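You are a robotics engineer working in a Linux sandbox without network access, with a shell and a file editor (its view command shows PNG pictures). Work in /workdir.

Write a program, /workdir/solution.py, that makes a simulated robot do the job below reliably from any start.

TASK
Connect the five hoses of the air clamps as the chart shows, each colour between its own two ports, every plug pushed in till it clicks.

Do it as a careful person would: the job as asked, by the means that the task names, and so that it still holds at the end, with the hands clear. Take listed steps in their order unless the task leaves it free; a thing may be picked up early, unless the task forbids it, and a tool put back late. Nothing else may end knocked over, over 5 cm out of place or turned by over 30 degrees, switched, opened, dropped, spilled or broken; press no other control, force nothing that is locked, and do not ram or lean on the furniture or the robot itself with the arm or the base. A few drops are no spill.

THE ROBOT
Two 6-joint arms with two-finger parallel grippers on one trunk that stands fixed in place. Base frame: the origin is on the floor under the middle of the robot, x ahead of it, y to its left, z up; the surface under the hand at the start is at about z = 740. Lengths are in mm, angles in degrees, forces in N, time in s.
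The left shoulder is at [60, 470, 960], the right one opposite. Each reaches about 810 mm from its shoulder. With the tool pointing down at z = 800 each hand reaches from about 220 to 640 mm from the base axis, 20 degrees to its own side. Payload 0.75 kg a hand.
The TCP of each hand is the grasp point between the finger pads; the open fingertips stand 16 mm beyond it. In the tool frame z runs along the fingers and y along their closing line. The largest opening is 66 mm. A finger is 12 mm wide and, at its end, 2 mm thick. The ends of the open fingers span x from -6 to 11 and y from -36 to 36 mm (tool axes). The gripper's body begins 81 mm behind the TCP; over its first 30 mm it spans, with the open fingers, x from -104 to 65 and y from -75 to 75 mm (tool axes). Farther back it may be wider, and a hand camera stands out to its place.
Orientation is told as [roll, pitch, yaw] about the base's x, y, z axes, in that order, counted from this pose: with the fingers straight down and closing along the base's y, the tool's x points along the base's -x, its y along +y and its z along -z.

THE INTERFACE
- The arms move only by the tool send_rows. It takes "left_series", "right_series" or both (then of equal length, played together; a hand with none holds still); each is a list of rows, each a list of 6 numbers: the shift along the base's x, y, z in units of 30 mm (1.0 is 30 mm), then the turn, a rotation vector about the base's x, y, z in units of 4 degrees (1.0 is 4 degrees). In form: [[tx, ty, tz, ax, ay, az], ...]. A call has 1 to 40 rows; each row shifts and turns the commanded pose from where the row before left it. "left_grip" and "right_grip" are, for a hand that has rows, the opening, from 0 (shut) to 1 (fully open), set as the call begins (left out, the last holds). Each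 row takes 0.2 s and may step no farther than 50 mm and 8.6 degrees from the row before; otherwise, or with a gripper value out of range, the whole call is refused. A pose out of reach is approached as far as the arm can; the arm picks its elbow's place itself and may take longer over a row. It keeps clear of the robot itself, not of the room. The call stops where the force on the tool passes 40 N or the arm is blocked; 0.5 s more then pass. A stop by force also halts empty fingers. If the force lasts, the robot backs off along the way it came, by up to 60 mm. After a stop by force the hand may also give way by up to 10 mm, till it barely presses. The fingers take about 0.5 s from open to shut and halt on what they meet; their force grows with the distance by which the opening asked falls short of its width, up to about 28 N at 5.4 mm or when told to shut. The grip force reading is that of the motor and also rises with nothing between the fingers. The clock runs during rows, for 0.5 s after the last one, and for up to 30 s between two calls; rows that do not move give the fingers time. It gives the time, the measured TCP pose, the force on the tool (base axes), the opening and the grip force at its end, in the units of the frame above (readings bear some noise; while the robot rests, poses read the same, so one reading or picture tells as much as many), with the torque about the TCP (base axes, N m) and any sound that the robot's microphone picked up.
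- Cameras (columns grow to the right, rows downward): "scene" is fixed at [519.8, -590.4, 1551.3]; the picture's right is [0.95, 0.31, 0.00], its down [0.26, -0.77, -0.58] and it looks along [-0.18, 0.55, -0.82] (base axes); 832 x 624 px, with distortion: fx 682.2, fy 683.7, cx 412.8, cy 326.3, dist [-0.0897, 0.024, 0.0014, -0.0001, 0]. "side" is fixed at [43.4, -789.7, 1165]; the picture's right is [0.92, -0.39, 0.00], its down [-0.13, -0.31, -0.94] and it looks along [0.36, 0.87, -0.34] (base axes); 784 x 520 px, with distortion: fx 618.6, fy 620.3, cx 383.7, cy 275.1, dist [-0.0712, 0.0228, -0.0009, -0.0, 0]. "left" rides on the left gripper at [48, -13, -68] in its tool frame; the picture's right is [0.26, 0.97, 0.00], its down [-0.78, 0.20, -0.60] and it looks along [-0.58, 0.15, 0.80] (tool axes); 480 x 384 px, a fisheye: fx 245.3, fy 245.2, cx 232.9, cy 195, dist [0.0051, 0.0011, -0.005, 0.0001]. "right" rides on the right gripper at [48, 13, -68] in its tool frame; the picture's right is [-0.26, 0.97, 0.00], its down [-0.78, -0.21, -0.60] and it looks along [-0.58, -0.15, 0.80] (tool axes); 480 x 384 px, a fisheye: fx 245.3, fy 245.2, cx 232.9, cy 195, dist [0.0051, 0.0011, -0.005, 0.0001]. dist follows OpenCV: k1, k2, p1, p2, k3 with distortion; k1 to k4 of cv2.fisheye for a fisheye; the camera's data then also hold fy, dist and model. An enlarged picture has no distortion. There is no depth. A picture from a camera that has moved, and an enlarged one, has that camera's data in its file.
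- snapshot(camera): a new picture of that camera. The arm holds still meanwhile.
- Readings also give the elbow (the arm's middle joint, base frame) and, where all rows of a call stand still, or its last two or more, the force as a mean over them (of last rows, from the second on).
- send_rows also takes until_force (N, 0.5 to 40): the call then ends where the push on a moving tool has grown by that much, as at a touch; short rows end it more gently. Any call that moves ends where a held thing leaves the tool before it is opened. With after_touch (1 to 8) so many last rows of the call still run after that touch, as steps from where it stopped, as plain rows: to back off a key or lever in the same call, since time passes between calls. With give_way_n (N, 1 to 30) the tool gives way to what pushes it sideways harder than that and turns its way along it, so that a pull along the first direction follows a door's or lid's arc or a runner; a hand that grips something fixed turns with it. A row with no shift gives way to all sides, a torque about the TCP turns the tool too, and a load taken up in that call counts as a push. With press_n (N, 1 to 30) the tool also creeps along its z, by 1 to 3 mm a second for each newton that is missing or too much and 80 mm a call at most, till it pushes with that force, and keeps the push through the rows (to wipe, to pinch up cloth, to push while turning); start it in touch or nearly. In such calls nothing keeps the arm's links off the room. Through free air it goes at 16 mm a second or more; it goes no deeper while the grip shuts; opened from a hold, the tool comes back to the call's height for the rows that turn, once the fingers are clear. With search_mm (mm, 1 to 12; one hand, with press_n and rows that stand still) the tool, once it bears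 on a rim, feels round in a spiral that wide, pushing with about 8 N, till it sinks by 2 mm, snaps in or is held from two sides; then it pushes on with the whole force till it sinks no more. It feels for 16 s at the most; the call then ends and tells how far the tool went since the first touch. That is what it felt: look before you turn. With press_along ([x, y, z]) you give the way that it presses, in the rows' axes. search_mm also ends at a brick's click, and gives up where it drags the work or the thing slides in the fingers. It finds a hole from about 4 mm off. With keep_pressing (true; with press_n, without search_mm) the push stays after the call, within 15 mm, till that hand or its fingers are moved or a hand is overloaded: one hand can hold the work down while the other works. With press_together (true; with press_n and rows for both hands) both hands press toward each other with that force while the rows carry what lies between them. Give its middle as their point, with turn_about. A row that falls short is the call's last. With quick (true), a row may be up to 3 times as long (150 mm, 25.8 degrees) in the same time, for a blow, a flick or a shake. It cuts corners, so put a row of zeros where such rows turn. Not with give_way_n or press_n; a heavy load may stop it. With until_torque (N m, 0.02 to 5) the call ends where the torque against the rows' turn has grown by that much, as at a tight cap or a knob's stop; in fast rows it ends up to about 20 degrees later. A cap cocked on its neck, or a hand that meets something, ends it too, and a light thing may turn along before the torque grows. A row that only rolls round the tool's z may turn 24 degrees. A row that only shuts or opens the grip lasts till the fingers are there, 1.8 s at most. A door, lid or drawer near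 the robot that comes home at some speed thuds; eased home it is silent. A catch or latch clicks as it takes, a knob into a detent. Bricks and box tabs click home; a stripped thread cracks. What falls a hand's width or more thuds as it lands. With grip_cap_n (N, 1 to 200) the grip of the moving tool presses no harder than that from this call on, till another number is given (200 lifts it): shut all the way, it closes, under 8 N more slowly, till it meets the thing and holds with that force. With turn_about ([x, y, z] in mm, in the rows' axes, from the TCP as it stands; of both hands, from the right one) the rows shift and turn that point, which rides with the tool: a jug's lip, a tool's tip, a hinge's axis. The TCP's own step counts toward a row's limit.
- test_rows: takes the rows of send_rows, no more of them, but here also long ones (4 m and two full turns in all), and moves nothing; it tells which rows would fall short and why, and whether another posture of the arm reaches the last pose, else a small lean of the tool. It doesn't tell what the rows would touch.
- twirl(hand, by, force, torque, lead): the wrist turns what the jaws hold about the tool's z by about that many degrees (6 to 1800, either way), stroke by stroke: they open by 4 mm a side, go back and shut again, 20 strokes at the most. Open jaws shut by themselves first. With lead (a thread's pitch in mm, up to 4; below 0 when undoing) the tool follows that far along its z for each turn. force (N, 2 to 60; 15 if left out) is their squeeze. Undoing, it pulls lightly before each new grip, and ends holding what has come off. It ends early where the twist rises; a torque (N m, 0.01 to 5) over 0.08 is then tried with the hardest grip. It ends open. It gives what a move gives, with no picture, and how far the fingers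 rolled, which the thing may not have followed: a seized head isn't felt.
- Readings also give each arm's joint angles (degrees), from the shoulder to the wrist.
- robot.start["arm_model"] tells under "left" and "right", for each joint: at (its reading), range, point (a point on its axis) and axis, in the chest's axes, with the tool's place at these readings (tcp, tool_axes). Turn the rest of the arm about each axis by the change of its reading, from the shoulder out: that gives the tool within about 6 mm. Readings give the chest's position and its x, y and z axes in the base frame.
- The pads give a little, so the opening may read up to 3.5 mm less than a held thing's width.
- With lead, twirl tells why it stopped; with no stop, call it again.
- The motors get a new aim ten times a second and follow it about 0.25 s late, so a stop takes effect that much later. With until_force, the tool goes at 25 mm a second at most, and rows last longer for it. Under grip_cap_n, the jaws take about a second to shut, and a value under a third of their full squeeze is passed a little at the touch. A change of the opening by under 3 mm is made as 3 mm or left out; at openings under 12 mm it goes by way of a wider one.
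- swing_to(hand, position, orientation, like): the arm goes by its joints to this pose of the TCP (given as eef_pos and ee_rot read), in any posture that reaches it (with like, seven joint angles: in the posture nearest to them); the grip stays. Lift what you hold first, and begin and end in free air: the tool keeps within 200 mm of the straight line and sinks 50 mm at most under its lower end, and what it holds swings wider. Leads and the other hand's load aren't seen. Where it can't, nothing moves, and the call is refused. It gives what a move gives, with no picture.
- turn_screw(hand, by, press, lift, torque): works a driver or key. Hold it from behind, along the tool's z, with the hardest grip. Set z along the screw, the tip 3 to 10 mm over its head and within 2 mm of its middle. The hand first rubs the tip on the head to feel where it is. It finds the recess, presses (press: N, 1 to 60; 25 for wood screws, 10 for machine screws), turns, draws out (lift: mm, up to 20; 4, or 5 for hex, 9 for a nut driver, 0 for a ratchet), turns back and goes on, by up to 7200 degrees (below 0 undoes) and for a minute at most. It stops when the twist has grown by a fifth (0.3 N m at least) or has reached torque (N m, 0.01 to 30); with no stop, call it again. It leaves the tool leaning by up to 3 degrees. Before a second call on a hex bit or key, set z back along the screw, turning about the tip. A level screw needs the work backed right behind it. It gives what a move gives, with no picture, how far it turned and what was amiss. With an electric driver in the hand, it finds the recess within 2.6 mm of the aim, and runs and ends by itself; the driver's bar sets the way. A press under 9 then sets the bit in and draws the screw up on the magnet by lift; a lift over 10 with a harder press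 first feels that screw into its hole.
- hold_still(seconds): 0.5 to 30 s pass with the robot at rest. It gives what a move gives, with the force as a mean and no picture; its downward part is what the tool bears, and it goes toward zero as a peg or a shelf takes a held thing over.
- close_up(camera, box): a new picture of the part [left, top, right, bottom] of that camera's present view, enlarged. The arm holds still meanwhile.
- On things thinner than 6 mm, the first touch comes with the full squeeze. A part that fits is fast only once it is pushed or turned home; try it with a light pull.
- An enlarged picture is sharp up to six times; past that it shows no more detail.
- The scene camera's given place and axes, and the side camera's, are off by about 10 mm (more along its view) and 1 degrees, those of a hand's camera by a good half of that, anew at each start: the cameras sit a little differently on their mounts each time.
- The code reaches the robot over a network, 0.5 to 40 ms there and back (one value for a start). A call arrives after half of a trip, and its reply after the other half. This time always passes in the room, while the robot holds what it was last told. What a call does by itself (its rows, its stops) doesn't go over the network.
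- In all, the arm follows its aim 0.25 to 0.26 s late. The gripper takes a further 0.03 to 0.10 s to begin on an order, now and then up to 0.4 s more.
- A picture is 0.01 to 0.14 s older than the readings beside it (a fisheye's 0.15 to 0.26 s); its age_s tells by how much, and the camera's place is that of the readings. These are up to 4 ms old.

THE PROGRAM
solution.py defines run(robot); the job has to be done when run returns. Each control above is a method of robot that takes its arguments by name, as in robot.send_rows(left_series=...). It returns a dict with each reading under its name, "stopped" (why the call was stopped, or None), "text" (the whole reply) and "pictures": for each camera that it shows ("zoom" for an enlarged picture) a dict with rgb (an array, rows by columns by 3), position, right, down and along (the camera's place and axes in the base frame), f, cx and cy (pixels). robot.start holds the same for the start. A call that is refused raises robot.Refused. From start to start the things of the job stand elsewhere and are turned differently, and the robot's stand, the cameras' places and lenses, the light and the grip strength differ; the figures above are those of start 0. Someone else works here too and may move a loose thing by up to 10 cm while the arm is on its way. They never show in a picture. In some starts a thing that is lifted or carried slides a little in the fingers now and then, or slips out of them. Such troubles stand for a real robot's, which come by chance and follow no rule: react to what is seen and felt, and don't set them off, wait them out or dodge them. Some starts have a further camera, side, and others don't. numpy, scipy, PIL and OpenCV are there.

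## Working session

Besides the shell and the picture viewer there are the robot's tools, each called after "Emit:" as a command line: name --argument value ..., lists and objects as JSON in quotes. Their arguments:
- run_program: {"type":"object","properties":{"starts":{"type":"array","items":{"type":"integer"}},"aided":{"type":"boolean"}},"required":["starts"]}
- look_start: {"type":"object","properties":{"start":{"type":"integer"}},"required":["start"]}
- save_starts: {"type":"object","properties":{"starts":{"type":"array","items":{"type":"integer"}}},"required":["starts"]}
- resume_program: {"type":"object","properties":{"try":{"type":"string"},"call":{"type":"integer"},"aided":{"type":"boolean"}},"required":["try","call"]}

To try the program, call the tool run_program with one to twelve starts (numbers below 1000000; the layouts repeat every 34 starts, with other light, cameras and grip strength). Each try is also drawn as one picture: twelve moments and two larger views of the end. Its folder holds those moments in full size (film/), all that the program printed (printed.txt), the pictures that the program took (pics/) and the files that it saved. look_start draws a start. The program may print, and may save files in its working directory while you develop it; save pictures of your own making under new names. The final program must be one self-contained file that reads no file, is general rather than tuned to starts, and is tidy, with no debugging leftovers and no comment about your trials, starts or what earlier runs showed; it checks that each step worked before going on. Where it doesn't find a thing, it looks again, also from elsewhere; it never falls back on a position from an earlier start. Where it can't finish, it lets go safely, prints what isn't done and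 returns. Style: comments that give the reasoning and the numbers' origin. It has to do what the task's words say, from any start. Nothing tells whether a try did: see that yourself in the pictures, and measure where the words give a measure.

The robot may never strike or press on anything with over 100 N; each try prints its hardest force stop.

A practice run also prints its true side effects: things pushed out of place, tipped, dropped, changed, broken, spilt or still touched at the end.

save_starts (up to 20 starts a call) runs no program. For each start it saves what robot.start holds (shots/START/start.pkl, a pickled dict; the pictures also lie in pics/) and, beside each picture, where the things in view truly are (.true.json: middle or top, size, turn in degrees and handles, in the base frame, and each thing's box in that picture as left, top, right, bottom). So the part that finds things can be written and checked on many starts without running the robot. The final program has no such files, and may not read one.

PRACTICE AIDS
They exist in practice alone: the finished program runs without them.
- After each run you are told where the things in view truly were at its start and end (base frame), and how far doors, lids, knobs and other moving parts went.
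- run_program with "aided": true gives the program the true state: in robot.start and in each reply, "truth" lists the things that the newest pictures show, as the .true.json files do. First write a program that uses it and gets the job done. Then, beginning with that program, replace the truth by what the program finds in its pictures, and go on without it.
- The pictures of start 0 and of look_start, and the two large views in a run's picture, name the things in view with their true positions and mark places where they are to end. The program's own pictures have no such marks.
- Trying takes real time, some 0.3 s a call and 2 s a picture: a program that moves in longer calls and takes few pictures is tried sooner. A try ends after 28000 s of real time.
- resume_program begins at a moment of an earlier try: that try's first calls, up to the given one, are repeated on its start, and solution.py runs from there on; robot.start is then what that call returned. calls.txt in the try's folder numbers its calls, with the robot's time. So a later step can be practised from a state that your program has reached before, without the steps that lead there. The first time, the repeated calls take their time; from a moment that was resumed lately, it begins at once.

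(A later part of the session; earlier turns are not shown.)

View /workdir/tmp/a.png

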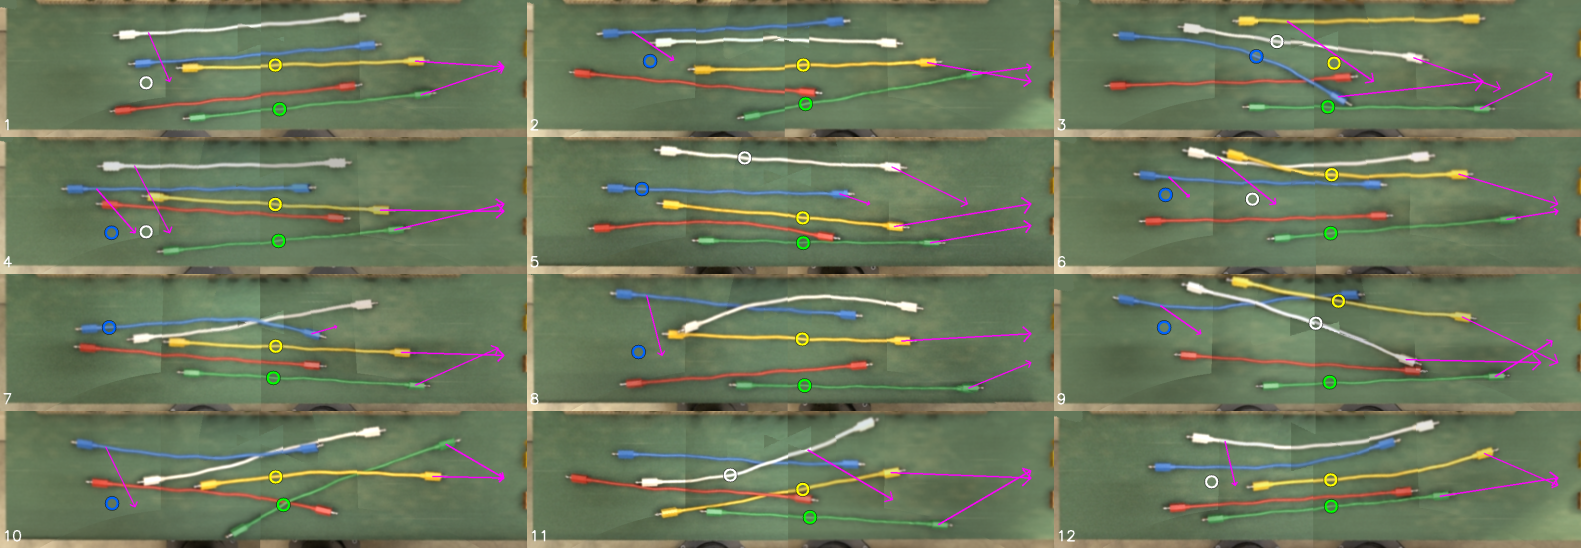

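```bash
cd /workdir && wc -l src/*.py && cat mk.sh && cat src/i_handle.py
```

```text
  130 src/a_geom.py
  167 src/b_vision.py
  100 src/c_shapes.py
  244 src/d_arm.py
   66 src/e_calibrate.py
   62 src/f_plug.py
   42 src/g_room.py
  168 src/h_table.py
  169 src/i_handle.py
  178 src/j_hands.py
  202 src/k_job.py
 1528 total
#!/bin/bash
# dev build: mk.sh dev/xN.py ; final build: mk.sh
cd /workdir
if [ -n "$1" ]; then cat src/*.py dev/proxy.py "$@" > solution.py; else cat src/*.py > solution.py; fi
python -c "import ast;ast.parse(open('solution.py').read())"


# -------------------------------------------------------- planning the grips

FORWARD, UP = np.array([1.0, 0, 0]), np.array([0, 0, 1.0])
TIP = np.array([NIPPLE, 0, 0])       # of the plug
PINCH = np.array([3.5, 0, 10.5])     # the tool's point that comes on the plug's axis: mid-pad, 5.5 mm from the tip
STRADDLE = 24.0                      # opening over a plug: 3 mm to spare on each side of its corners
HOSE_STRADDLE = 16.0


def tool_on(spot, pitch, lean, opening):
    """The tool's pose that pinches something lying along x at the origin of `spot`, as deep as the table allows."""
    axes = spot.R @ tool_axes(0, pitch, lean)
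    tool = Pose(spot.p - axes @ PINCH, axes)
    lowest = tool(np.r_[finger_corners(opening, 1, 0), finger_corners(opening, -1, 0)])[:, 2].min()
    return tool.shifted(axes[:, 2] * min(0, (lowest - TABLE) / -axes[2, 2]))


def tool_for(held, tip, yaw=0, roll=0):
    """The tool's pose that puts the tip of the held plug there, level and headed `yaw`, the hand rolled about it."""
    axis = held.R[:, 0]
    across = unit(np.array([0, 1.0, 0]) - axis[1] * axis)
    axes = rot_z(yaw) @ rot_x(roll) @ np.array([axis, across, np.cross(axis, across)])
    return Pose(np.asarray(tip) - axes @ held(TIP), axes)


def strain(arm, tool, opening, boxes, gap=3):
    """How awkward a pose is, from 0 up; infinite if it is out of reach or nearer than `gap` to a box."""
    ease = arm.ease(tool)
    if ease <= 0:
        return np.inf
    points = hand_points(opening, arm.mount.p)
    room = min(clearance(tool(points), boxes), arm.chain.pose(arm.joints_for(tool))(points)[:, 0].min() - STAND)
    return np.inf if room < gap else 3 * max(0, 1 - ease) ** 2 + max(0, 1 - (room - gap) / 6) ** 2


def followable(arm, route):
    """Whether the arm can go through these poses without its wrist unwinding on the way."""
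    joints = np.array([arm.joints_for(pose) for pose in route])
    return np.abs(np.diff(joints, axis=0)).max() < 80 and min(arm.ease(pose) for pose in route) > -0.4


def best_roll(arm, held, port, boxes):
    """The cost of the roll about the held plug that suits a port best, and that roll."""
    return min((strain(arm, tool_for(held, (NIPPLE, port, 0), 0, roll), STRADDLE, boxes, 1) + (roll / 40) ** 2
                + 100 * (arm.ease(tool_for(held, (-50, port, 30), 0, roll)) < 0), roll)
               for roll in arm.side * np.array([10, 0, -10, -20, -30]))


def leverage_cost(arm, port):
    """The farther a port is to the side of the shoulder, the less hard the arm can push there."""
    return ((port + arm.learnt[arm.ORIGIN][1] - arm.chain.shoulder[1]) / 350) ** 2


def route_to_port(held, start, end, port, roll):
    """Tool poses from `start` to 50 mm before a port, in stages of up to 80 mm, high enough to pass over
    connected hoses. A left end turns clockwise toward the rail and a right end the other way, as the
    finished loop runs; the opposite way round would wind a curl into the hose."""
    outward = -90 if end else 90
    yaw = outward + wrap(heading(start @ held) - outward)
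    first = start(held(TIP))
    lean = turn_vector(rot_z(-yaw) @ start.R @ tool_for(held, first).R.T)[0]
    first = np.array([min(first[0], -40), first[1], 15, yaw, lean])
    last = np.array([-50, port, 30, 0, roll])
    count = int(max(np.linalg.norm((last - first)[:3]) / 80, abs(yaw) / 45)) + 1
    return [start] + [tool_for(held, stage[:3], *stage[3:]) for stage in np.linspace(first, last, count + 1)]


def route_over_table(start, spot, goal, height):
    """Tool poses that carry what is pinched at `spot` to `goal`, that high over the table, in stages of up to 80 mm."""
    first, last = np.r_[spot.p[:2], heading(spot)], np.r_[goal.p[:2], heading(spot) + wrap(heading(goal) - heading(spot))]
    count = int(np.linalg.norm((last - first)[:2]) / 80) + 1
    grip = spot.inv() @ start
    return ([start] + [lying(stage, stage[2], spot.p[2] + height) @ grip for stage in np.linspace(first, last, count + 1)]
            + [lying(last, last[2], spot.p[2] + 2) @ grip])


class Plan:
    """A way to take hold of something: by which arm, where, and how the hand is pitched and leans."""

    def __init__(self, cost, arm=None, spot=None, pitch=0, lean=0, goal=None, by_plug=True):
        self.cost, self.arm, self.spot, self.pitch, self.lean = cost, arm, spot, pitch, lean
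        self.goal, self.by_plug = goal, by_plug


def plan_connection(arms, plug, end, port, boxes):
    """The best grip that serves both where the plug lies and at its port. A pitch of 20 degrees keeps the
    port in the camera's sight; more reaches farther."""
    best, spot = Plan(50), plug @ Pose([-18, 0, 0])
    for arm in arms:
        for pitch, lean in lattice([20, 30, 10, 40], [0, -15, 15]):
            tool = tool_on(spot, pitch, lean, STRADDLE)
            cost = leverage_cost(arm, port) + ((pitch - 20) / 15) ** 2 + (lean / 12) ** 2 + strain(arm, tool, STRADDLE, boxes)
            if cost < best.cost:
                held = tool.inv() @ plug
                at_port, roll = best_roll(arm, held, port, boxes)
                if cost + at_port < best.cost and followable(arm, route_to_port(held, tool, end, port, roll)):
                    best = Plan(cost + at_port, arm, spot, pitch, lean)
    return best if best.arm else None


def foresee_drag(line, k, goals):
    """Where a hose comes to lie when its point k is carried to each of the goals: the hand's heading, the plug at
    the line's start, and whether the move is of use. Held close to that plug, the hose just carries it along.
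    Held farther off, it slides like a rope: the last 150 mm swing round, and the rest follows in its own track."""
    moves, angle = goals - line[k], bearing(line[min(k + 1, len(line) - 1)] - line[k - 1])
    if k <= 11:
        return np.full(len(goals), angle), line[0] + moves, np.linalg.norm(moves, axis=1) > 35
    join = max(k - 22, 0)
    pull = goals - line[join]
    drawn = np.linalg.norm(pull, axis=1) - np.linalg.norm(line[k] - line[join])
    plug = (np.stack([np.interp(drawn / 7, np.arange(join + 1), line[:join + 1, i]) for i in (0, 1)], 1)
            + np.maximum(drawn - 7 * join, 0)[:, None] * unit(pull + 1e-6))
    return bearing(pull), plug, (drawn > 35) & (np.abs(wrap(bearing(pull) - angle)) < 70)


def plan_drag(arms, table, hose, end, limit, anchored, boxes, shunned):
    """The best way to draw one end's plug to a clear place near its port, with y under `limit`: by the other
    plug or by the hose itself. The costs keep things off the rail, the table's edge and each other."""
    line = hose.line[::-1] if end else hose.line
    last = len(line) - 1
    room = cv2.distanceTransform((table.others(hose.colour) < 0.4).astype(np.uint8), cv2.DIST_L2, 3)
    goals = lattice(np.arange(-210, -59, 15.0), np.arange(RIGHT_END + 38, LEFT_END - 38, 12.0))
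    grips = [(k, lying(line[k], bearing(line[k + 1] - line[k - 1]), TABLE + HOSE_RADIUS))
             for k in range(7, last - (20 if anchored else 7), 2)      # a connected hose is in the air for 110 mm
             if table.at(table.shares[hose.colour], line[k - 1:k + 2]).min() > 0.5 and on_table(line[k], 4)]
    if hose.plugs[1 - end] is not None:
        grips.append((last, hose.plugs[1 - end] @ Pose([-18, 0, 0])))
    options = []
    for k, spot in grips:
        here, rest = spot.p[:2], 7 * (last - k)
        angle, plug, possible = foresee_drag(np.r_[line[:k], [here], line[k + 1:]], k, goals)
        cost = (((plug[:, 1] - hose.ports[end]) / 120) ** 2 + np.maximum(plug[:, 1] - limit + 8, 0) / 6
                + 10 * ramp(plug[:, 0], -85, 0) + 10 * ramp(plug[:, 0], -180, -260) + 3 * ramp(table.at(room, plug), 40, 10)
                + 1.5 * ramp(goals[:, 0], -110, -60) + 1.5 * ramp(goals[:, 0], -170, -220) + 3 * ramp(table.at(room, goals), 40, 10)
                + 3 * ramp(table.at(room, here), 20, 6) + (wrap(angle - heading(spot)) / 50) ** 2
                + (np.linalg.norm(goals - here, axis=1) / 400) ** 2 + shunned(spot))
        possible &= on_table(plug, 10)
        if rest:      # what lies beyond the hand sticks out ahead of it, and is pushed together or pulled
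            span, new_span = np.linalg.norm(here - line[-1]), np.linalg.norm(goals - line[-1], axis=1)
            cost += (1 + k / 30 + np.maximum(span - new_span, 0) / 100
                     + 6 * ramp(goals[:, 0] + min(rest, 130) * direction(angle)[:, 0], -200, -260))
            if anchored:
                possible &= new_span < max(span, rest - 60)
            else:      # at worst the far plug is shoved straight on; it must not leave the table or hit the woodwork
                onward = unit(line[-1] - line[-4])
                shoved = line[-1] + np.maximum((goals - here) @ onward, 0)[:, None] * onward
                possible &= (shoved[:, 1] < LEFT_END - 10) & (shoved[:, 1] > min(RIGHT_END + 30, line[-1, 1] - 5))
                cost += 6 * ramp(shoved[:, 0], -200, -260)
        options += [(cost[i], k, spot, lying(goals[i], angle[i], spot.p[2]))
                    for i in np.flatnonzero(possible)[np.argsort(cost[possible])[:12]]]
    best = Plan(np.inf)
    for cost, k, spot, goal in sorted(options, key=lambda option: option[0])[:250]:
        if cost >= best.cost:
            break
        opening = STRADDLE if k == last else HOSE_STRADDLE
        for arm in arms:
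            for back, lean in lattice([0] if k == last else [0, 180], [0, -15, 15, -25, 25]):
                about = Pose(R=rot_z(back))
                tool = tool_on(spot @ about, 15, lean, opening)
                total = cost + (lean / 14) ** 2
                total += strain(arm, tool, opening, boxes) if total < best.cost else 0
                if total < best.cost:
                    route = route_over_table(tool, spot @ about, goal @ about, 40)
                    total += strain(arm, route[-1], opening, boxes)
                    if total < best.cost and followable(arm, route):
                        best = Plan(total, arm, spot @ about, 15, lean, goal @ about, k == last)
    return best if best.arm else None
```

```bash
cd /workdir && cat src/k_job.py
```

```text
# ------------------------------------------------------------------ the job

class Job:
    def __init__(self, robot):
        self.arms = [Arm(robot, hand) for hand in ("right", "left")]
        self.ends = {}            # each colour's ports (their y), in the order of work: from left to right
        self.filled = set()       # the ports that hold a plug,
        self.clicked = set()      # those where it was heard to click,
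        self.home = set()         # and those where it was then seen to be all the way in
        self.tried = []           # colour and place of earlier grips, which are shunned if they have to be done again
        self.table, self.surveys = None, 0

    def tries_at(self, colour, spot):
        return sum(name == colour and np.linalg.norm(place - spot.p) < 15 for name, place in self.tried)

    def left_limit(self, colour):
        """How far left a hose's left plug may lie when it is taken up. Each finished loop lies on the loose hoses,
        and a plug carried back over a loop that its hose runs under would hook the two together.
        The table lets the right plug be drawn no farther than leaves the left one at y = -25."""
        own, other = self.ends[colour]
        earlier = [port for ports in self.ends.values() if ports[0] > own for port in ports if port > own]
        return LEFT_END if other in self.filled or not earlier else max(min(earlier) - 25, -25)

    def use(self, arm):
        """Makes room for an arm, which is about to change what lies on the table."""
        self.table = None
        for other in self.arms:
            if other is not arm:
                park(other)

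    def survey(self):
        """Each hand looks down on the near and the far part of its half of the table, each time from a little
        elsewhere. The hand that is nearer the middle goes first, to make room for the other."""
        self.surveys += 1
        aside, views = (0, 30, -30)[self.surveys % 3], []
        for arm in sorted(self.arms, key=lambda arm: arm.side * arm.tool.p[1]):
            for x, y, pitch in ((-200, 160, -8), (-100, 280, 8)):
                arm.move(viewpoint(arm, (x, arm.side * (y + aside), TABLE), 360, tool_axes(0, pitch), 9),
                         step=45, grip=66.1, still=1)
                views.append(arm.past_fingers(arm.look()))
        return Map(views)

    def drag(self, hose, end):
        colour, boxes = hose.colour, obstacles(self.filled)
        plan = plan_drag(self.arms, self.table, hose, end, LEFT_END if end else self.left_limit(colour),
                         hose.ports[1 - end] in self.filled, boxes, lambda spot: 4 * self.tries_at(colour, spot))
        if plan is None:
            raise Trouble(f"the {colour} hose cannot be reached")
        arm = plan.arm
        say("DRAG", colour, end, arm.hand, "plug" if plan.by_plug else "hose", plan.spot.p[:2], "->", plan.goal.p[:2],
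            "lean", plan.lean, "cost %.1f" % plan.cost)
        self.use(arm)
        self.tried.append((colour, plan.spot.p))
        try:
            if plan.by_plug:
                take_plug(plan, colour, boxes)
            else:
                take_hose(plan, colour)
            carry(arm, route_over_table(arm.tool, plan.spot, plan.goal, 40 if plan.by_plug else 25),
                  holds_plug if plan.by_plug else holds_hose)
        finally:
            let_go(arm)

    def connect(self, plan, colour, end):
        arm, port, boxes = plan.arm, self.ends[colour][end], obstacles(self.filled)
        say("CONNECT", colour, port, arm.hand, plan.spot.p[:2], round(heading(plan.spot)), "pitch", plan.pitch, "lean", plan.lean,
            "cost %.1f" % plan.cost)
        self.use(arm)
        self.tried.append((colour, plan.spot.p))
        try:
            held = take_plug(plan, colour, boxes)
            _, roll = best_roll(arm, held, port, boxes)
            route = route_to_port(held, arm.tool, end, port, roll)
            carry(arm, route, holds_plug)
            clicks = arm.clicks
            if not plug_in(arm, colour, held, port, roll, boxes):
                arm.move(route[-1], step=15)
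                arm.move(*route[::-1], step=25)      # back to where it lay
                raise Trouble(f"the {colour} plug did not go in")
        finally:
            let_go(arm)
        if arm.clicks > clicks:
            self.filled.add(port)
            self.clicked.add(port)
        else:
            self.secure([port])

    def work_on(self, colour, end, only_lay_out=False):
        """Connects one end, or just lays its plug where it can be taken up later, off the rail. Every attempt
        begins with a new survey, so whatever has slipped or been moved is found where it now lies."""
        port = self.ends[colour][end]
        for _ in range(4 if only_lay_out else 10):
            if port in self.filled:
                return
            try:
                self.table = self.table or self.survey()
                hose = Hose(self.table, colour, self.ends[colour], self.filled)
                plug = hose.plugs[end]
                watch(self, self.table, hose, end)
                x, y = hose.line[-end] if plug is None else plug([-14, 0, 0])[:2]
                in_place = end == 1 or y < self.left_limit(colour) + 20
                if only_lay_out and in_place and x < -45:
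                    return
                plan = None
                if not only_lay_out and in_place and plug is not None and self.tries_at(colour, plug @ Pose([-18, 0, 0])) < 2:
                    plan = plan_connection(self.arms, plug, end, port, obstacles(self.filled))
                if plan:
                    self.connect(plan, colour, end)
                else:
                    self.drag(hose, end)
            except Trouble as trouble:
                self.table = None
                print(f"Looking again: {trouble}.")
                say("TROUBLE", trouble)

    def gaps(self, ports):
        """Looks down on neighbouring ports and tells by how much each one's plug is short of home.
        What does not seem home gets a second look from elsewhere."""
        gaps = dict.fromkeys(ports, np.inf)
        for distance, yaw in ((190, 0), (170, 15)):
            arm, pose = max(((arm, viewpoint(arm, (-15, np.mean(ports), 0), distance, tool_axes(-arm.side * yaw, pitch), 12))
                             for arm in self.arms for pitch in (20, 30)), key=lambda option: option[0].ease(option[1]))
            self.use(arm)
            arm.move(pose, grip=66.1)
            view = arm.past_fingers(arm.look())
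            arm.sight_rail(view)
            gaps = {port: min(gaps[port], gap_in_port(view, colour, port))
                    for colour, own in self.ends.items() for port in own if port in ports}
            say("GAPS", arm.hand, gaps)
            if max(gaps.values()) <= HOME:
                break
        return gaps

    def push_again(self, port, gap, rank):
        """Takes a new grip on a plug that is in its port and pushes it home, with the best arm or the next best."""
        held, boxes = tool_on(lying((-18, 0), 0, 0), 20, 0, STRADDLE).inv(), obstacles(self.filled - {port})
        options = sorted(((cost + leverage_cost(arm, port), roll, arm) for arm in self.arms
                          for cost, roll in [best_roll(arm, held, port, boxes)] if cost < 50), key=lambda option: option[0])
        if not options:
            return
        _, roll, arm = options[rank % len(options)]
        say("AGAIN", port, arm.hand, roll)
        self.use(arm)
        tool, clicks = tool_for(held, (NIPPLE - gap, port, 0), 0, roll), arm.clicks
        arm.move(tool.shifted([-40, 0, 120]), tool.shifted([-10, 0, 50]), grip=STRADDLE)
        arm.sight_rail(arm.past_fingers(arm.look()))
        try:
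            close_on(arm, tool, 200)
            push_home(arm, held, np.array([0, port, 0]), roll)
        finally:
            let_go(arm)
        if arm.clicks > clicks:
            self.clicked.add(port)

    def secure(self, ports):
        """Sees what these ports hold, and pushes a plug that has not clicked or has come loose until it is home."""
        for attempt in range(5):
            gaps = self.gaps(ports)
            empty = {port for port in ports if gaps[port] == np.inf}
            self.filled = (self.filled | set(ports)) - empty
            self.clicked -= empty
            self.home = (self.home - set(ports)) | {port for port in ports if port in self.clicked and gaps[port] <= HOME}
            loose = set(ports) - empty - self.home
            if not loose or attempt == 4:
                return
            for port in loose:
                self.push_again(port, gaps[port], attempt // 2)

    def do(self):
        for arm in self.arms:
            self.use(arm)
            calibrate(arm)
        self.ends = read_chart(self.arms[::-1])
        say("CHART", self.ends)
        # Hoses are easiest to shift before any loop lies on them. The first one is taken up straight away.
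        for colour in list(self.ends)[:0:-1]:
            self.work_on(colour, 0, only_lay_out=True)
        ports = list(PORTS.values())
        for _ in range(4):
            for colour, (left, _) in self.ends.items():
                self.work_on(colour, 0)
                if left in self.filled:
                    self.work_on(colour, 1)
            # A tug on one hose can undo another's connection, so in the end all are checked by sight.
            for pair in zip(ports[::2], ports[1::2]):
                self.secure(pair)
            if len(self.home) == len(ports):
                return


def run(robot):
    job = Job(robot)
    try:
        job.do()
    except (Trouble, robot.Refused) as trouble:
        print(f"Stopped: {trouble}.")
    for arm in job.arms:
        park(arm)
    missing = [name for name, port in PORTS.items() if port not in job.home]
    print(f"Not done: no plug is known to be home in {', '.join(missing)}." if missing else "All five hoses are connected.")
```

```bash
cd /workdir && cat src/j_hands.py
```

```text
# ------------------------------------------------------- taking and plugging in

def hover(arm, colour, tool, opening):
    """Goes over the tool's pose and gives a close map of what lies there."""
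    arm.move(tool.shifted(150 * UP), tool.shifted(70 * UP), grip=opening)
    return Map([arm.past_fingers(arm.look())], tool.p[:2] - 90, tool.p[:2] + 90)


def close_on(arm, tool, force):
    """Corrects its place while still 6 mm up, where no hose can be under the fingertips, then sinks and shuts."""
    arm.move(tool.shifted(25 * UP))
    arm.move(tool.shifted(6 * UP), step=8)
    arm.settle(tool.shifted(6 * UP), tries=2)
    arm.move(tool, step=4)
    say("   at", arm.tool.minus(tool))
    arm.grip(0, 6, grip_cap_n=force)
    say("   opening", arm.opening)


def holds_plug(arm):
    """A plug's body reads 14 mm across its flats and 16 across its corners."""
    return 12.5 < arm.opening < 17.5


def holds_hose(arm):
    return 2 < arm.opening < 8


def let_go(arm):
    """Opens a little and draws the fingers out upward."""
    arm.grip(STRADDLE)
    arm.locate_command()
    tool = arm.tool
    arm.move(tool.shifted(-25 * tool.R[:, 2]), tool.shifted(-40 * tool.R[:, 2] + [-15, 0, 70]), step=20, still=0)


def take_plug(plan, colour, boxes):
    """Grips the plug where a close look shows it, on a part that nothing lies across. Gives its pose in the hand."""
    arm = plan.arm
    near = hover(arm, colour, tool_on(plan.spot, plan.pitch, plan.lean, STRADDLE), STRADDLE)
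    # Seen from behind, as here, a plug appears 2.5 mm too far forward.
    plug = next((plug @ Pose([-2.5, 0, 0]) for _, plug in near.plugs(colour)
                 if np.linalg.norm(plug([-20, 0, 0]) - plan.spot.p) < 20 and plug.R[:, 0] @ plan.spot.R[:, 0] > 0.9), None)
    if plug is None:
        raise Trouble(f"the {colour} plug is not where it was seen")
    others = near.others(colour)
    cover, along = min((near.at(others, plug(lattice(along + np.arange(-8, 8.1, 2), np.arange(-12, 12.1, 2), [0]))).mean()
                        + abs(along + 18) / 200, along) for along in (-18, -22, -14, -26, -10))
    say("   hover", (plan.spot.inv() @ plug).p, "cover %.2f" % cover, along)
    tool = tool_on(plug @ Pose([along, 0, 0]), plan.pitch, plan.lean, 2 * HEX_RADIUS)
    if cover > 0.3 or not np.isfinite(strain(arm, tool, STRADDLE, boxes, 1)):
        raise Trouble(f"there is no room for the fingers at the {colour} plug")
    close_on(arm, tool, 200)
    if not holds_plug(arm):
        raise Trouble(f"the fingers missed the {colour} plug")
    held = arm.tool.inv() @ plug
    # Closing has centred the plug and squared it to the pads.
    return Pose(held.p * [1, 0, 1], nearest_rotation(held.R * [[1, 0, 1], [0, 1, 0], [1, 0, 1]]))


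def take_hose(plan, colour):
    """Pinches the hose where a close look shows it; 14 N hold it without crushing it."""
    arm = plan.arm
    near = hover(arm, colour, tool_on(plan.spot, plan.pitch, plan.lean, HOSE_STRADDLE), HOSE_STRADDLE)
    across = np.arange(-14, 14.1, 0.5)
    share = cv2.GaussianBlur(near.shares[colour], (0, 0), 2)
    profile = near.at(share, plan.spot(lattice([-6, 0, 6], across, [0]))).reshape(3, -1).mean(0)
    say("   hover hose", across[profile.argmax()], "%.2f" % profile.max())
    if profile.max() < 0.4:
        raise Trouble(f"the {colour} hose is not where it was seen")
    spot = plan.spot @ Pose([0, across[profile.argmax()], 0])
    close_on(arm, tool_on(spot, plan.pitch, plan.lean, 2 * HOSE_RADIUS).shifted(-UP), 14)
    if not holds_hose(arm):
        raise Trouble(f"the fingers missed the {colour} hose")


def carry(arm, route, holds):
    """Follows a route stage by stage. Where the hose catches, the soft arm falls behind long before the pull
    does harm; then it goes back the way it came."""
    for k, stage in enumerate(route[1:]):
        stopped = arm.move(stage, step=28, still=0)["stopped"]
        lag = np.linalg.norm(arm.tool.p - stage.p)
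        say("   stage lag %.1f" % lag, arm.force, arm.opening, stopped)
        if not holds(arm):
            raise Trouble("the hose slipped from the fingers")
        if stopped or lag > 14:
            arm.move(*route[k::-1], step=20)
            raise Trouble("the hose caught on something")


def fit_held(arm, view, colour, expected):
    """The plug's pose in the tool's frame, sought near the expected one; None if it is not there.
    The pads fix it sideways, but it can slide and pivot between them."""
    camera, pivot = arm.mount.inv(), Pose([expected.inv()(PINCH)[0], 0, 0])

    def pose(x):
        return expected @ pivot @ Pose(x[:3], rot_z(x[5]) @ rot_y(x[4]) @ rot_x(x[3])) @ pivot.inv()

    def edges(x):
        outline = plug_outline(pose(x).inv()(arm.mount.p), colour)
        points = pose(x)(outline.points)
        sight = points + np.linspace(0, 0.7, 30)[:, None, None] * (arm.mount.p - points)
        back = TIP_Z - sight[..., 2]
        in_finger = ((back > 0) & (sight[..., 0] > TIP_FRONT - 0.36 * back - 0.7) & (sight[..., 0] < TIP_BACK + 0.2 * back + 0.7)
                     & (np.abs(sight[..., 1]) > arm.opening / 2 + 0.1 * back - 0.5))
        return outline[~in_finger.any(0)]

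    shifts = lattice(np.arange(-10, 10.1), [0], np.arange(-6, 6.1, 0.5))
    best = -1, None
    for roll, pitch in lattice(np.arange(-30, 30, 6), np.arange(-16, 17, 4)):
        x = np.array([0, 0, 0, roll, pitch, 0.0])
        scores = placement_scores(view, edges(x), camera @ pose(x), shifts @ (camera @ expected).R.T, 2)
        if scores.max() > best[0]:
            best = scores.max(), np.r_[shifts[scores.argmax()], x[3:]]
    fit = fit_edges(view, edges, lambda x: camera @ pose(x), best[1], np.r_[0, 0, 0, best[1][3], 0, 0],
                    np.diag(np.array([5, 0.5, 3, 20, 8, 1.5])**-2.0), (5, 3, 2, 2))
    say("   held", "%.2f" % best[0], fit.x, "%.2f" % fit.met.mean(), arm.opening)
    return pose(fit.x * [1, 1, 1, 0, 1, 1]) if fit.met.mean() > 0.45 else None


def take_aim(arm, colour, held):
    """With the plug before its port, sees how it sits in the hand and just where the rail is."""
    view = arm.look((130, 100, 350, 300))
    held = fit_held(arm, view, colour, held) or held
    hidden = [arm.mount.inv()(held(plug_solid()))]
    found = arm.sight_rail(arm.past_fingers(view).without(hidden))
    found2 = found or arm.sight_rail(arm.past_fingers(arm.look()).without(hidden))
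    say("   sight", found, found2)
    return held


def push_home(arm, held, mouth, roll):
    """Pushes the plug into the mouth, ever harder, until it clicks. True if the tip is in the port.
    In the port the tip is 8 mm deep at 8 N; on the rim it reads 3 mm at the most."""
    tip, clicks = held(TIP), arm.clicks

    def aim(depth):
        return tool_for(held, mouth + depth * FORWARD, 0, roll)

    force, depth = 0, arm.tool(tip)[0]
    while force <= 24 and arm.clicks == clicks and holds_plug(arm):
        reply = arm.press(aim(min(depth + 4, NIPPLE)), tip, force * FORWARD, FORWARD)
        gain, depth = arm.tool(tip)[0] - depth, arm.tool(tip)[0]
        say("   push", force, arm.tool(tip) - mouth, brief(reply, arm.hand))
        if reply["stopped"] or gain < 1.5 and force >= 8 and depth < 5.5:
            break
        if gain < 1.5:
            force += 4 if force < 16 else 2
    if depth > 5.5 and arm.clicks == clicks and holds_plug(arm):
        # Friction counts toward the arm's force limit, which may stop a slow push short; a brisk one gets farther.
        reply = arm.press(aim(NIPPLE), tip, 30 * FORWARD, FORWARD, 2)
        say("   shove", arm.tool(tip) - mouth, brief(reply, arm.hand))
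    arm.press(arm.tool, tip, 0 * FORWARD, 0 * FORWARD, 4)
    arm.locate_command()
    say("   RESULT", arm.hand, mouth, "force", force, "clicked", arm.clicks > clicks)
    return depth > 5.5


def plug_in(arm, colour, held, port, roll, boxes):
    """Tries the port's middle twice, then a little to each side. False if the plug is still in the hand and outside.
    One that is in but has not clicked is wedged there, and is not pulled back."""
    for aside, up in ((0, 0), (0, 0), (0, 1.5), (0, -1.5), (1.5, 0), (-1.5, 0)):
        arm.move(tool_for(held, (-22, port, 0), 0, roll), step=10)
        if not holds_plug(arm):
            return True
        held = take_aim(arm, colour, held)
        cost, roll = best_roll(arm, held, port, boxes)
        if not np.isfinite(cost):      # the plug has slid so far that the fingers would meet the rail
            return False
        mouth = np.array([0, port + aside, up])
        for depth in (-13, -7, -3):
            arm.move(tool_for(held, mouth + depth * FORWARD, 0, roll), step=5)
        say("   near", arm.tool(held(TIP)) - mouth)
        if push_home(arm, held, mouth, roll):
            return True
    return False
```

```bash
cd /workdir && cat src/g_room.py src/h_table.py src/f_plug.py
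```

```text
# -------------------------------------------------------- keeping clear of things

def around_port(y, front, back, half):
    return (front, y - half, -half), (back, y + half, half)


# Lowest and highest corner of each fixed thing, from pictures of the rail, rounded outward.
FIXTURES = np.array([around_port(y, 0, FACE, 10) for y in PORTS.values()] + [
    ((15, -450, TABLE), (90, 500, -25)),      # plywood
    ((FACE, -450, TABLE), (90, 500, 31)),     # clamps, regulator, valve block and end stops
    ((30, -90, TABLE), (66, 90, 48)),         # the valve's buttons, with 8 mm to spare
    ((15, 158, TABLE), (80, 212, 88)),        # the regulator's knob and gauge
    ((88, -260, TABLE), (400, 260, 55))], float)     # the chart's riser
STAND = 176.0      # the base's x of the front of the robot's own stand, as test_rows finds it


def obstacles(filled):
    """The fixtures, and in these ports a plug and the start of its hose."""
    return np.array([*FIXTURES, *(around_port(port, -BODY - BOOT, 0, 9) for port in filled),
                     *(around_port(port, -75, -BODY - BOOT, 4) for port in filled)])


def hand_points(opening, camera):
    """Points all over the hand, in the tool's frame: fingers, their carriages, the slide, the box
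    that juts out opposite the camera, the camera's bracket, and the camera."""
    return np.concatenate(
        [finger_corners(opening, side, back) for side in (1, -1) for back in (0, 7, 14, 22, 30, 38, 46, 54, 62)]
        + [lattice([-24, 0, 24], side * (opening / 2 + np.array([8, 25, 42])), [-46, -64]) for side in (1, -1)]
        + [lattice([-30, 0, 30], np.linspace(-75, 75, 7), [-81]), lattice([-104, -80, -55], [-28, 0, 28], [-83]),
           lattice([-104], [-28, 28], [-125]), lattice([65], [-20, 20], [-83, -111]),
           camera + lattice([-10, 12], [-11, 11], [-12, 6])])


def clearance(points, boxes=FIXTURES):
    """The least distance from the points to the boxes and the chart; below 0 is inside."""
    beyond = np.maximum(boxes[:, 0] - points[:, None], points[:, None] - boxes[:, 1])
    distance = np.linalg.norm(np.maximum(beyond, 0), axis=-1) + np.minimum(beyond.max(-1), 0)
    x, _, height = CHART.inv()(points).T
    chart = np.maximum(height, -x)
    return min(distance.min(), chart.min())


# ------------------------------------------------------ what lies on the table

# The free part of the table, from pictures: its front edge, the rail, the woodwork on the right, its left end.
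NEAR_EDGE, FAR_EDGE, RIGHT_END, LEFT_END = -250.0, 12.0, -545.0, 528.0


def on_table(points, margin=0):
    x, y = points[..., 0], points[..., 1]
    return (x > NEAR_EDGE + margin) & (x < FAR_EDGE - margin) & (y > RIGHT_END + margin) & (y < LEFT_END - margin)


def ramp(value, low, high):
    return np.clip((value - low) / (high - low), 0, 1)


def colour_shares(logs, level):
    """How much each pixel looks like each hose, 0 to 1. `logs` is its log r, g, b less the table's, which
    takes out the exposure and the colour cast, and `level` is how much of that is shadow. Measured on the
    plugs as (r - g, b - g): red (0.6 to 1.2, 0.1), blue (-0.2, 0.5 to 0.7), white (0.2, 0.25),
    yellow (0.2 to 0.4, -0.9 to 0), green (-0.35 to -0.13, -0.2 to 0); the last three are brighter by 0.3 or more."""
    r, g, b = np.moveaxis(logs - level[..., None], -1, 0)
    u, v = r - g, b - g
    return {"red": ramp(np.minimum(u, u + v), 0.25, 0.5),
            "blue": ramp(v - u, 0.2, 0.5),
            "white": ramp(b, 0.15, 0.45) * ramp(u, 0, 0.08) * ramp(v, 0.02, 0.1) * ramp(g, 0.05, 0.25) * ramp(v - u, 0.35, 0.2),
            "yellow": ramp(u - v, 0.1, 0.25) * ramp(r, 0.15, 0.4) * ramp(u + 2 * v, 0.55, 0.3),
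            "green": ramp(-u, 0.04, 0.15) * ramp(v, 0.15, 0.03) * ramp(g - u, 0.05, 0.3)}


def bearing(vector):
    return np.degrees(np.arctan2(vector[..., 1], vector[..., 0]))


def heading(pose):
    return bearing(pose.R[:, 0])


def direction(angle):
    return np.stack([np.cos(np.radians(angle)), np.sin(np.radians(angle))], -1)


def lying(place, angle, height=LYING):
    return Pose([place[0], place[1], height], rot_z(angle))


# A plug from above, as patches (along, across, weight): the two sides of its body and its hose have its
# colour; what is beside the body, beside the hose and before the nipple has not.
PLUG_PATCHES = ((np.arange(-29, -2, 2.6), (-6.5, -4.5, 4.5, 6.5), 1.0), (np.arange(-60, -35, 4), (-1, 1), 0.25),
                (np.arange(-29, -2, 5), (-13, -10.5, 10.5, 13), -0.5), ((-47, -42, -38), (-9, -7.5, 7.5, 9), -0.3),
                ((3.5, 6, 9), (-7, -5, 5, 7), -0.3), ((19, 23, 27), (-1.5, 1.5), -0.25))
PLUG_SPOTS = np.concatenate([lattice(along, across) for along, across, _ in PLUG_PATCHES])
PLUG_WEIGHTS = np.concatenate([np.full(len(along) * len(across), weight / len(along) / len(across))
                               for along, across, weight in PLUG_PATCHES])


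class Map:
    """The table from above, 1 mm to the pixel, pieced together from views. Things at `height` are in their true places."""

    def __init__(self, views, low=(NEAR_EDGE - 15, RIGHT_END - 10), high=(FAR_EDGE + 8, LEFT_END + 15), height=LYING):
        self.low, self.height = np.round(low), height
        xs, ys = (np.arange(a, b) for a, b in zip(self.low, high))
        points = np.stack(np.broadcast_arrays(xs[None], ys[:, None], height), -1)
        self.logs, nearest = np.zeros(points.shape, np.float32), np.full(points.shape[:2], np.inf)
        over_table = np.zeros(points.shape[:2], bool)
        for view in views:
            local = view.pose.inv()(points)
            seen = view.sees(local)
            logs = np.log(sample(view.smooth, view.project(local)))
            table = on_table(view.pose.p + (points - view.pose.p) * (TABLE - view.pose.p[2]) / (height - view.pose.p[2]), 2)
            if (seen & table).sum() > 500:
                distance = np.where(seen, np.linalg.norm(local, axis=-1), np.inf)
                better = distance < nearest
                self.logs[better] = (logs - np.median(logs[seen & table], 0))[better]
                nearest[better], over_table[better] = distance[better], table[better]
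        self.seen = np.isfinite(nearest)
        # A median over 60 mm follows the arms' shadows and passes over hoses and plugs.
        coarse = np.clip(128 + 100 * (self.logs[..., 1] * over_table)[::3, ::3], 0, 255).astype(np.uint8)
        level = (cv2.resize(cv2.medianBlur(coarse, 21), self.seen.shape[::-1]) - 128.0) / 100
        # Floor, plywood and brass look like the yellow or the white hose, so those count over the table only.
        self.known = {colour: over_table if colour in ("white", "yellow") else self.seen for colour in MIX}
        self.shares = {colour: (share * self.known[colour]).astype(np.float32)
                       for colour, share in colour_shares(self.logs, level).items()}

    def at(self, image, places):
        return sample(np.pad(image, 1), places[..., :2] - self.low + 1)

    def others(self, colour):
        """Where hoses and plugs of other colours lie; the thin glints on the nipples are left out."""
        share = np.max([share for name, share in self.shares.items() if name != colour], 0) * (1 - self.shares[colour])
        return cv2.morphologyEx(share, cv2.MORPH_OPEN, np.ones((3, 3), np.uint8))

    def belief(self, colour):
        """The colour's share, with a little credit where something else hides the table."""
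        return np.maximum(self.shares[colour], 0.35 * np.maximum(self.others(colour), ~self.known[colour])).astype(np.float32)

    def plugs(self, colour):
        """The plugs of a colour as (score, pose), best first. A whole one scores 1 to 1.25, bare hose under 0.5."""
        belief = np.pad(cv2.GaussianBlur(self.belief(colour), (0, 0), 0.8), 1)
        bulk = cv2.GaussianBlur(self.shares[colour], (0, 0), 6)
        found = []

        def best_of(middle, angle, reach, step, turns):
            tried = lattice(*[np.arange(-reach, reach + step / 2, step)] * 2, turns) + [*middle, angle]
            along = direction(tried[:, 2])[:, None]
            spots = (tried[:, None, :2] + (PLUG_SPOTS[:, :1] + BODY / 2) * along
                     + PLUG_SPOTS[:, 1:] * along[..., ::-1] * [-1, 1])
            scores = sample(belief, spots + 1) @ PLUG_WEIGHTS
            top = tried[scores > scores.max() - 0.01]
            return scores.max(), top[:, :2].mean(0), top[0, 2] + wrap(top[:, 2] - top[0, 2]).mean()

        for _ in range(8):
            row, column = np.unravel_index(bulk.argmax(), bulk.shape)
            if bulk[row, column] < 0.45:
                break
            cv2.circle(bulk, (int(column), int(row)), 20, 0, -1)
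            _, middle, angle = best_of((column, row), 0, 10, 2, np.arange(0, 360, 12))
            score, middle, angle = best_of(middle, angle, 3, 0.5, np.arange(-12, 12.1, 2))
            found.append((score, lying(self.low + middle + BODY / 2 * direction(angle), angle, self.height)))
        found.sort(key=lambda plug: -plug[0])
        return [(score, pose) for k, (score, pose) in enumerate(found) if score > 0.68
                and all(np.linalg.norm(pose([-16, 0, 0]) - other([-16, 0, 0])) > 25 for _, other in found[:k])]

    def trace(self, colour, plug, slack=0):
        """Follows a hose from its plug, whose place may be `slack` mm off sideways: points every 7 mm
        along the smoothest way over the hose's colour."""
        belief = np.pad(cv2.GaussianBlur(self.belief(colour), (0, 0), 2), 1)
        paths = plug([[-BODY - 8, y, 0] for y in np.arange(-slack, slack + 1, 2)])[:, None, :2]
        angles, scores = np.full(len(paths), heading(plug) + 180), np.zeros(len(paths))
        bends = np.array([-18, -11, -5, -2, 0, 2, 5, 11, 18])
        for _ in range(round(HOSE_LENGTH / 7)):
            parent = np.repeat(np.arange(len(paths)), len(bends))
            angles = (angles[:, None] + bends).ravel()
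            places = paths[parent, -1] + 7 * direction(angles)
            scores = (scores[:, None] - (bends / 30) ** 2).ravel() + sample(belief, places - self.low + 1)
            order = np.argsort(-scores)
            cells = np.c_[places / 2.5, angles / 6][order].round().astype(int) @ [1_000_000, 1000, 1]
            keep = order[np.sort(np.unique(cells, return_index=True)[1])[:600]]
            paths = np.concatenate([paths[parent[keep]], places[keep, None]], 1)
            angles, scores = angles[keep], scores[keep]
        return paths[0]


class Hose:
    """What a map shows of one hose. End 0 goes to the left one of its ports, end 1 to the right one.
    `plugs` are the ends' poses where they lie loose and in sight; `line` runs from the middle of plug 0
    to that of plug 1 in steps of 7 mm."""

    def __init__(self, table, colour, ports, filled):
        self.colour, self.ports, self.plugs = colour, ports, [None, None]
        fixed = [port for port in ports if port in filled]
        # A connected plug is 33 mm over the map's plane, which shifts it by up to 30 mm in the map.
        found = [(score, plug) for score, plug in table.plugs(colour)
                 if not any(abs(plug.p[1] - port) < 35 and plug.p[0] > -35 and abs(heading(plug)) < 40 for port in fixed)]
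        if not fixed and not found:
            raise Trouble(f"the {colour} hose was not found")
        first = lying((0, fixed[0]), 0) if fixed else found.pop(0)[1]
        path = table.trace(colour, first, 24 if fixed else 0)
        beyond = 7 * np.arange(1, 5)[:, None]
        self.line = np.r_[path[0] + beyond[::-1] * first.R[:2, 0], path, path[-1] + beyond * unit(path[-1] - path[-3])]
        # Hose that is doubled at a seam of the map can score 0.85, so a doubtful plug has to lie at the hose's end.
        score, second = max(((score + 0.2 * (np.linalg.norm(plug.p[:2] - self.line[-1]) < 60), plug) for score, plug in found),
                            key=lambda pair: pair[0], default=(0, None))
        self.plugs = [None if fixed else first, second if score > 0.95 else None]
        far = self.line[-1] if self.plugs[1] is None else second.p
        if fixed[0] == ports[1] if fixed else first.p[1] < far[1]:
            self.plugs, self.line = self.plugs[::-1], self.line[::-1]


# ----------------------------------------------------------------- the plug
# A plug's frame: the origin is the middle of the hexagonal body's front, x runs toward the steel nipple.
# Sizes measured in close-ups: nipple 14 mm, body 32 mm and 15 across flats, boot 10 mm, hose 6 mm thick.

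NIPPLE, BODY, BOOT, HEX_RADIUS, HOSE_RADIUS, HOSE_LENGTH = 14.0, 32.0, 10.0, 8.66, 3.0, 420.0
HOME = 3.5                # a plug that is home measures under 2 mm short, one that rests against the latch 5 mm
LYING = TABLE + 7.5       # height of the axis of a plug on the table
# The mix of log r, g and b that is higher on each hose than on the green table or the dark fingers.
MIX = {"red": (1, -1, 0), "blue": (-1, 0, 1), "white": (0.5, 0, 0.5), "yellow": (0.7, 0.3, -1), "green": (-0.5, 1, -0.5)}


def hexagon(x, radius=HEX_RADIUS):
    angle = np.radians(np.arange(7) * 60)
    return np.stack([np.full(7, x), radius * np.cos(angle), radius * np.sin(angle)], 1)


def plug_solid():
    return np.r_[hexagon(0), hexagon(-BODY), hexagon(NIPPLE, 3), hexagon(-BODY - BOOT, 4)]


def plug_outline(eye, colour):
    """The edges of a plug that are seen from `eye`: its outline, and the creases between its faces."""
    front, rear = hexagon(-0.6), hexagon(0.6 - BODY)      # the body's ends are chamfered
    normals = unit((front[:-1] + front[1:]) * [0, 1, 1])
    facing = normals @ eye > 7.5
    axis, parts = np.array([1.0, 0, 0]), []

    def add(a, b, inward, one_seen, other_seen, count):
        if one_seen != other_seen:
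            parts.append(Edges.line(a, b, inward, MIX[colour], count, "outline"))
        elif one_seen:
            parts.append(Edges.line(a, b, inward, (0, 0, 0), count, "crease"))

    for k in range(6):
        radial = front[k] * [0, 1, 1]
        inward = -radial if facing[k - 1] != facing[k] else np.cross(radial, axis)
        add(rear[k], front[k], unit(inward), facing[k - 1], facing[k], 10)
        for corners, way in ((front, 1), (rear, -1)):
            end_seen = way * (eye[0] - corners[0, 0]) > 0
            add(corners[k], corners[k + 1], -normals[k] if end_seen else -way * axis, facing[k], end_seen, 4)
    toward = unit(eye * [0, 1, 1])
    for way in (1, -1):
        rim = way * np.cross(axis, toward)
        parts.append(Edges.line(4.9 * rim - (BODY + 2) * axis, 3.95 * rim - (BODY + BOOT - 1) * axis, -rim,
                                MIX[colour], 5, "outline"))
    return Edges.join(parts)


def gap_in_port(view, colour, port):
    """How far short of home the plug in a port stands, judged by the outline of its rear, where no brass
    is behind it. Infinite if the port is empty: that scores 0.1 at the most, and a plug at least 0.4."""
    gaps, best = np.arange(-3, NIPPLE, 0.5), (0.2, np.inf)
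    for roll in range(0, 60, 6):
        plug = Pose([0, port, 0], rot_x(roll))
        edges = plug_outline(plug.inv()(view.pose.p), colour)
        scores = placement_scores(view, edges[(edges.tag == "outline") & (edges.points[:, 0] < -6)],
                                  view.pose.inv() @ plug, np.outer(-gaps, view.pose.R[0]), 1, 0.35)
        if scores.max() > best[0]:
            best = scores.max(), gaps[scores.argmax()]
    return best[1]
```

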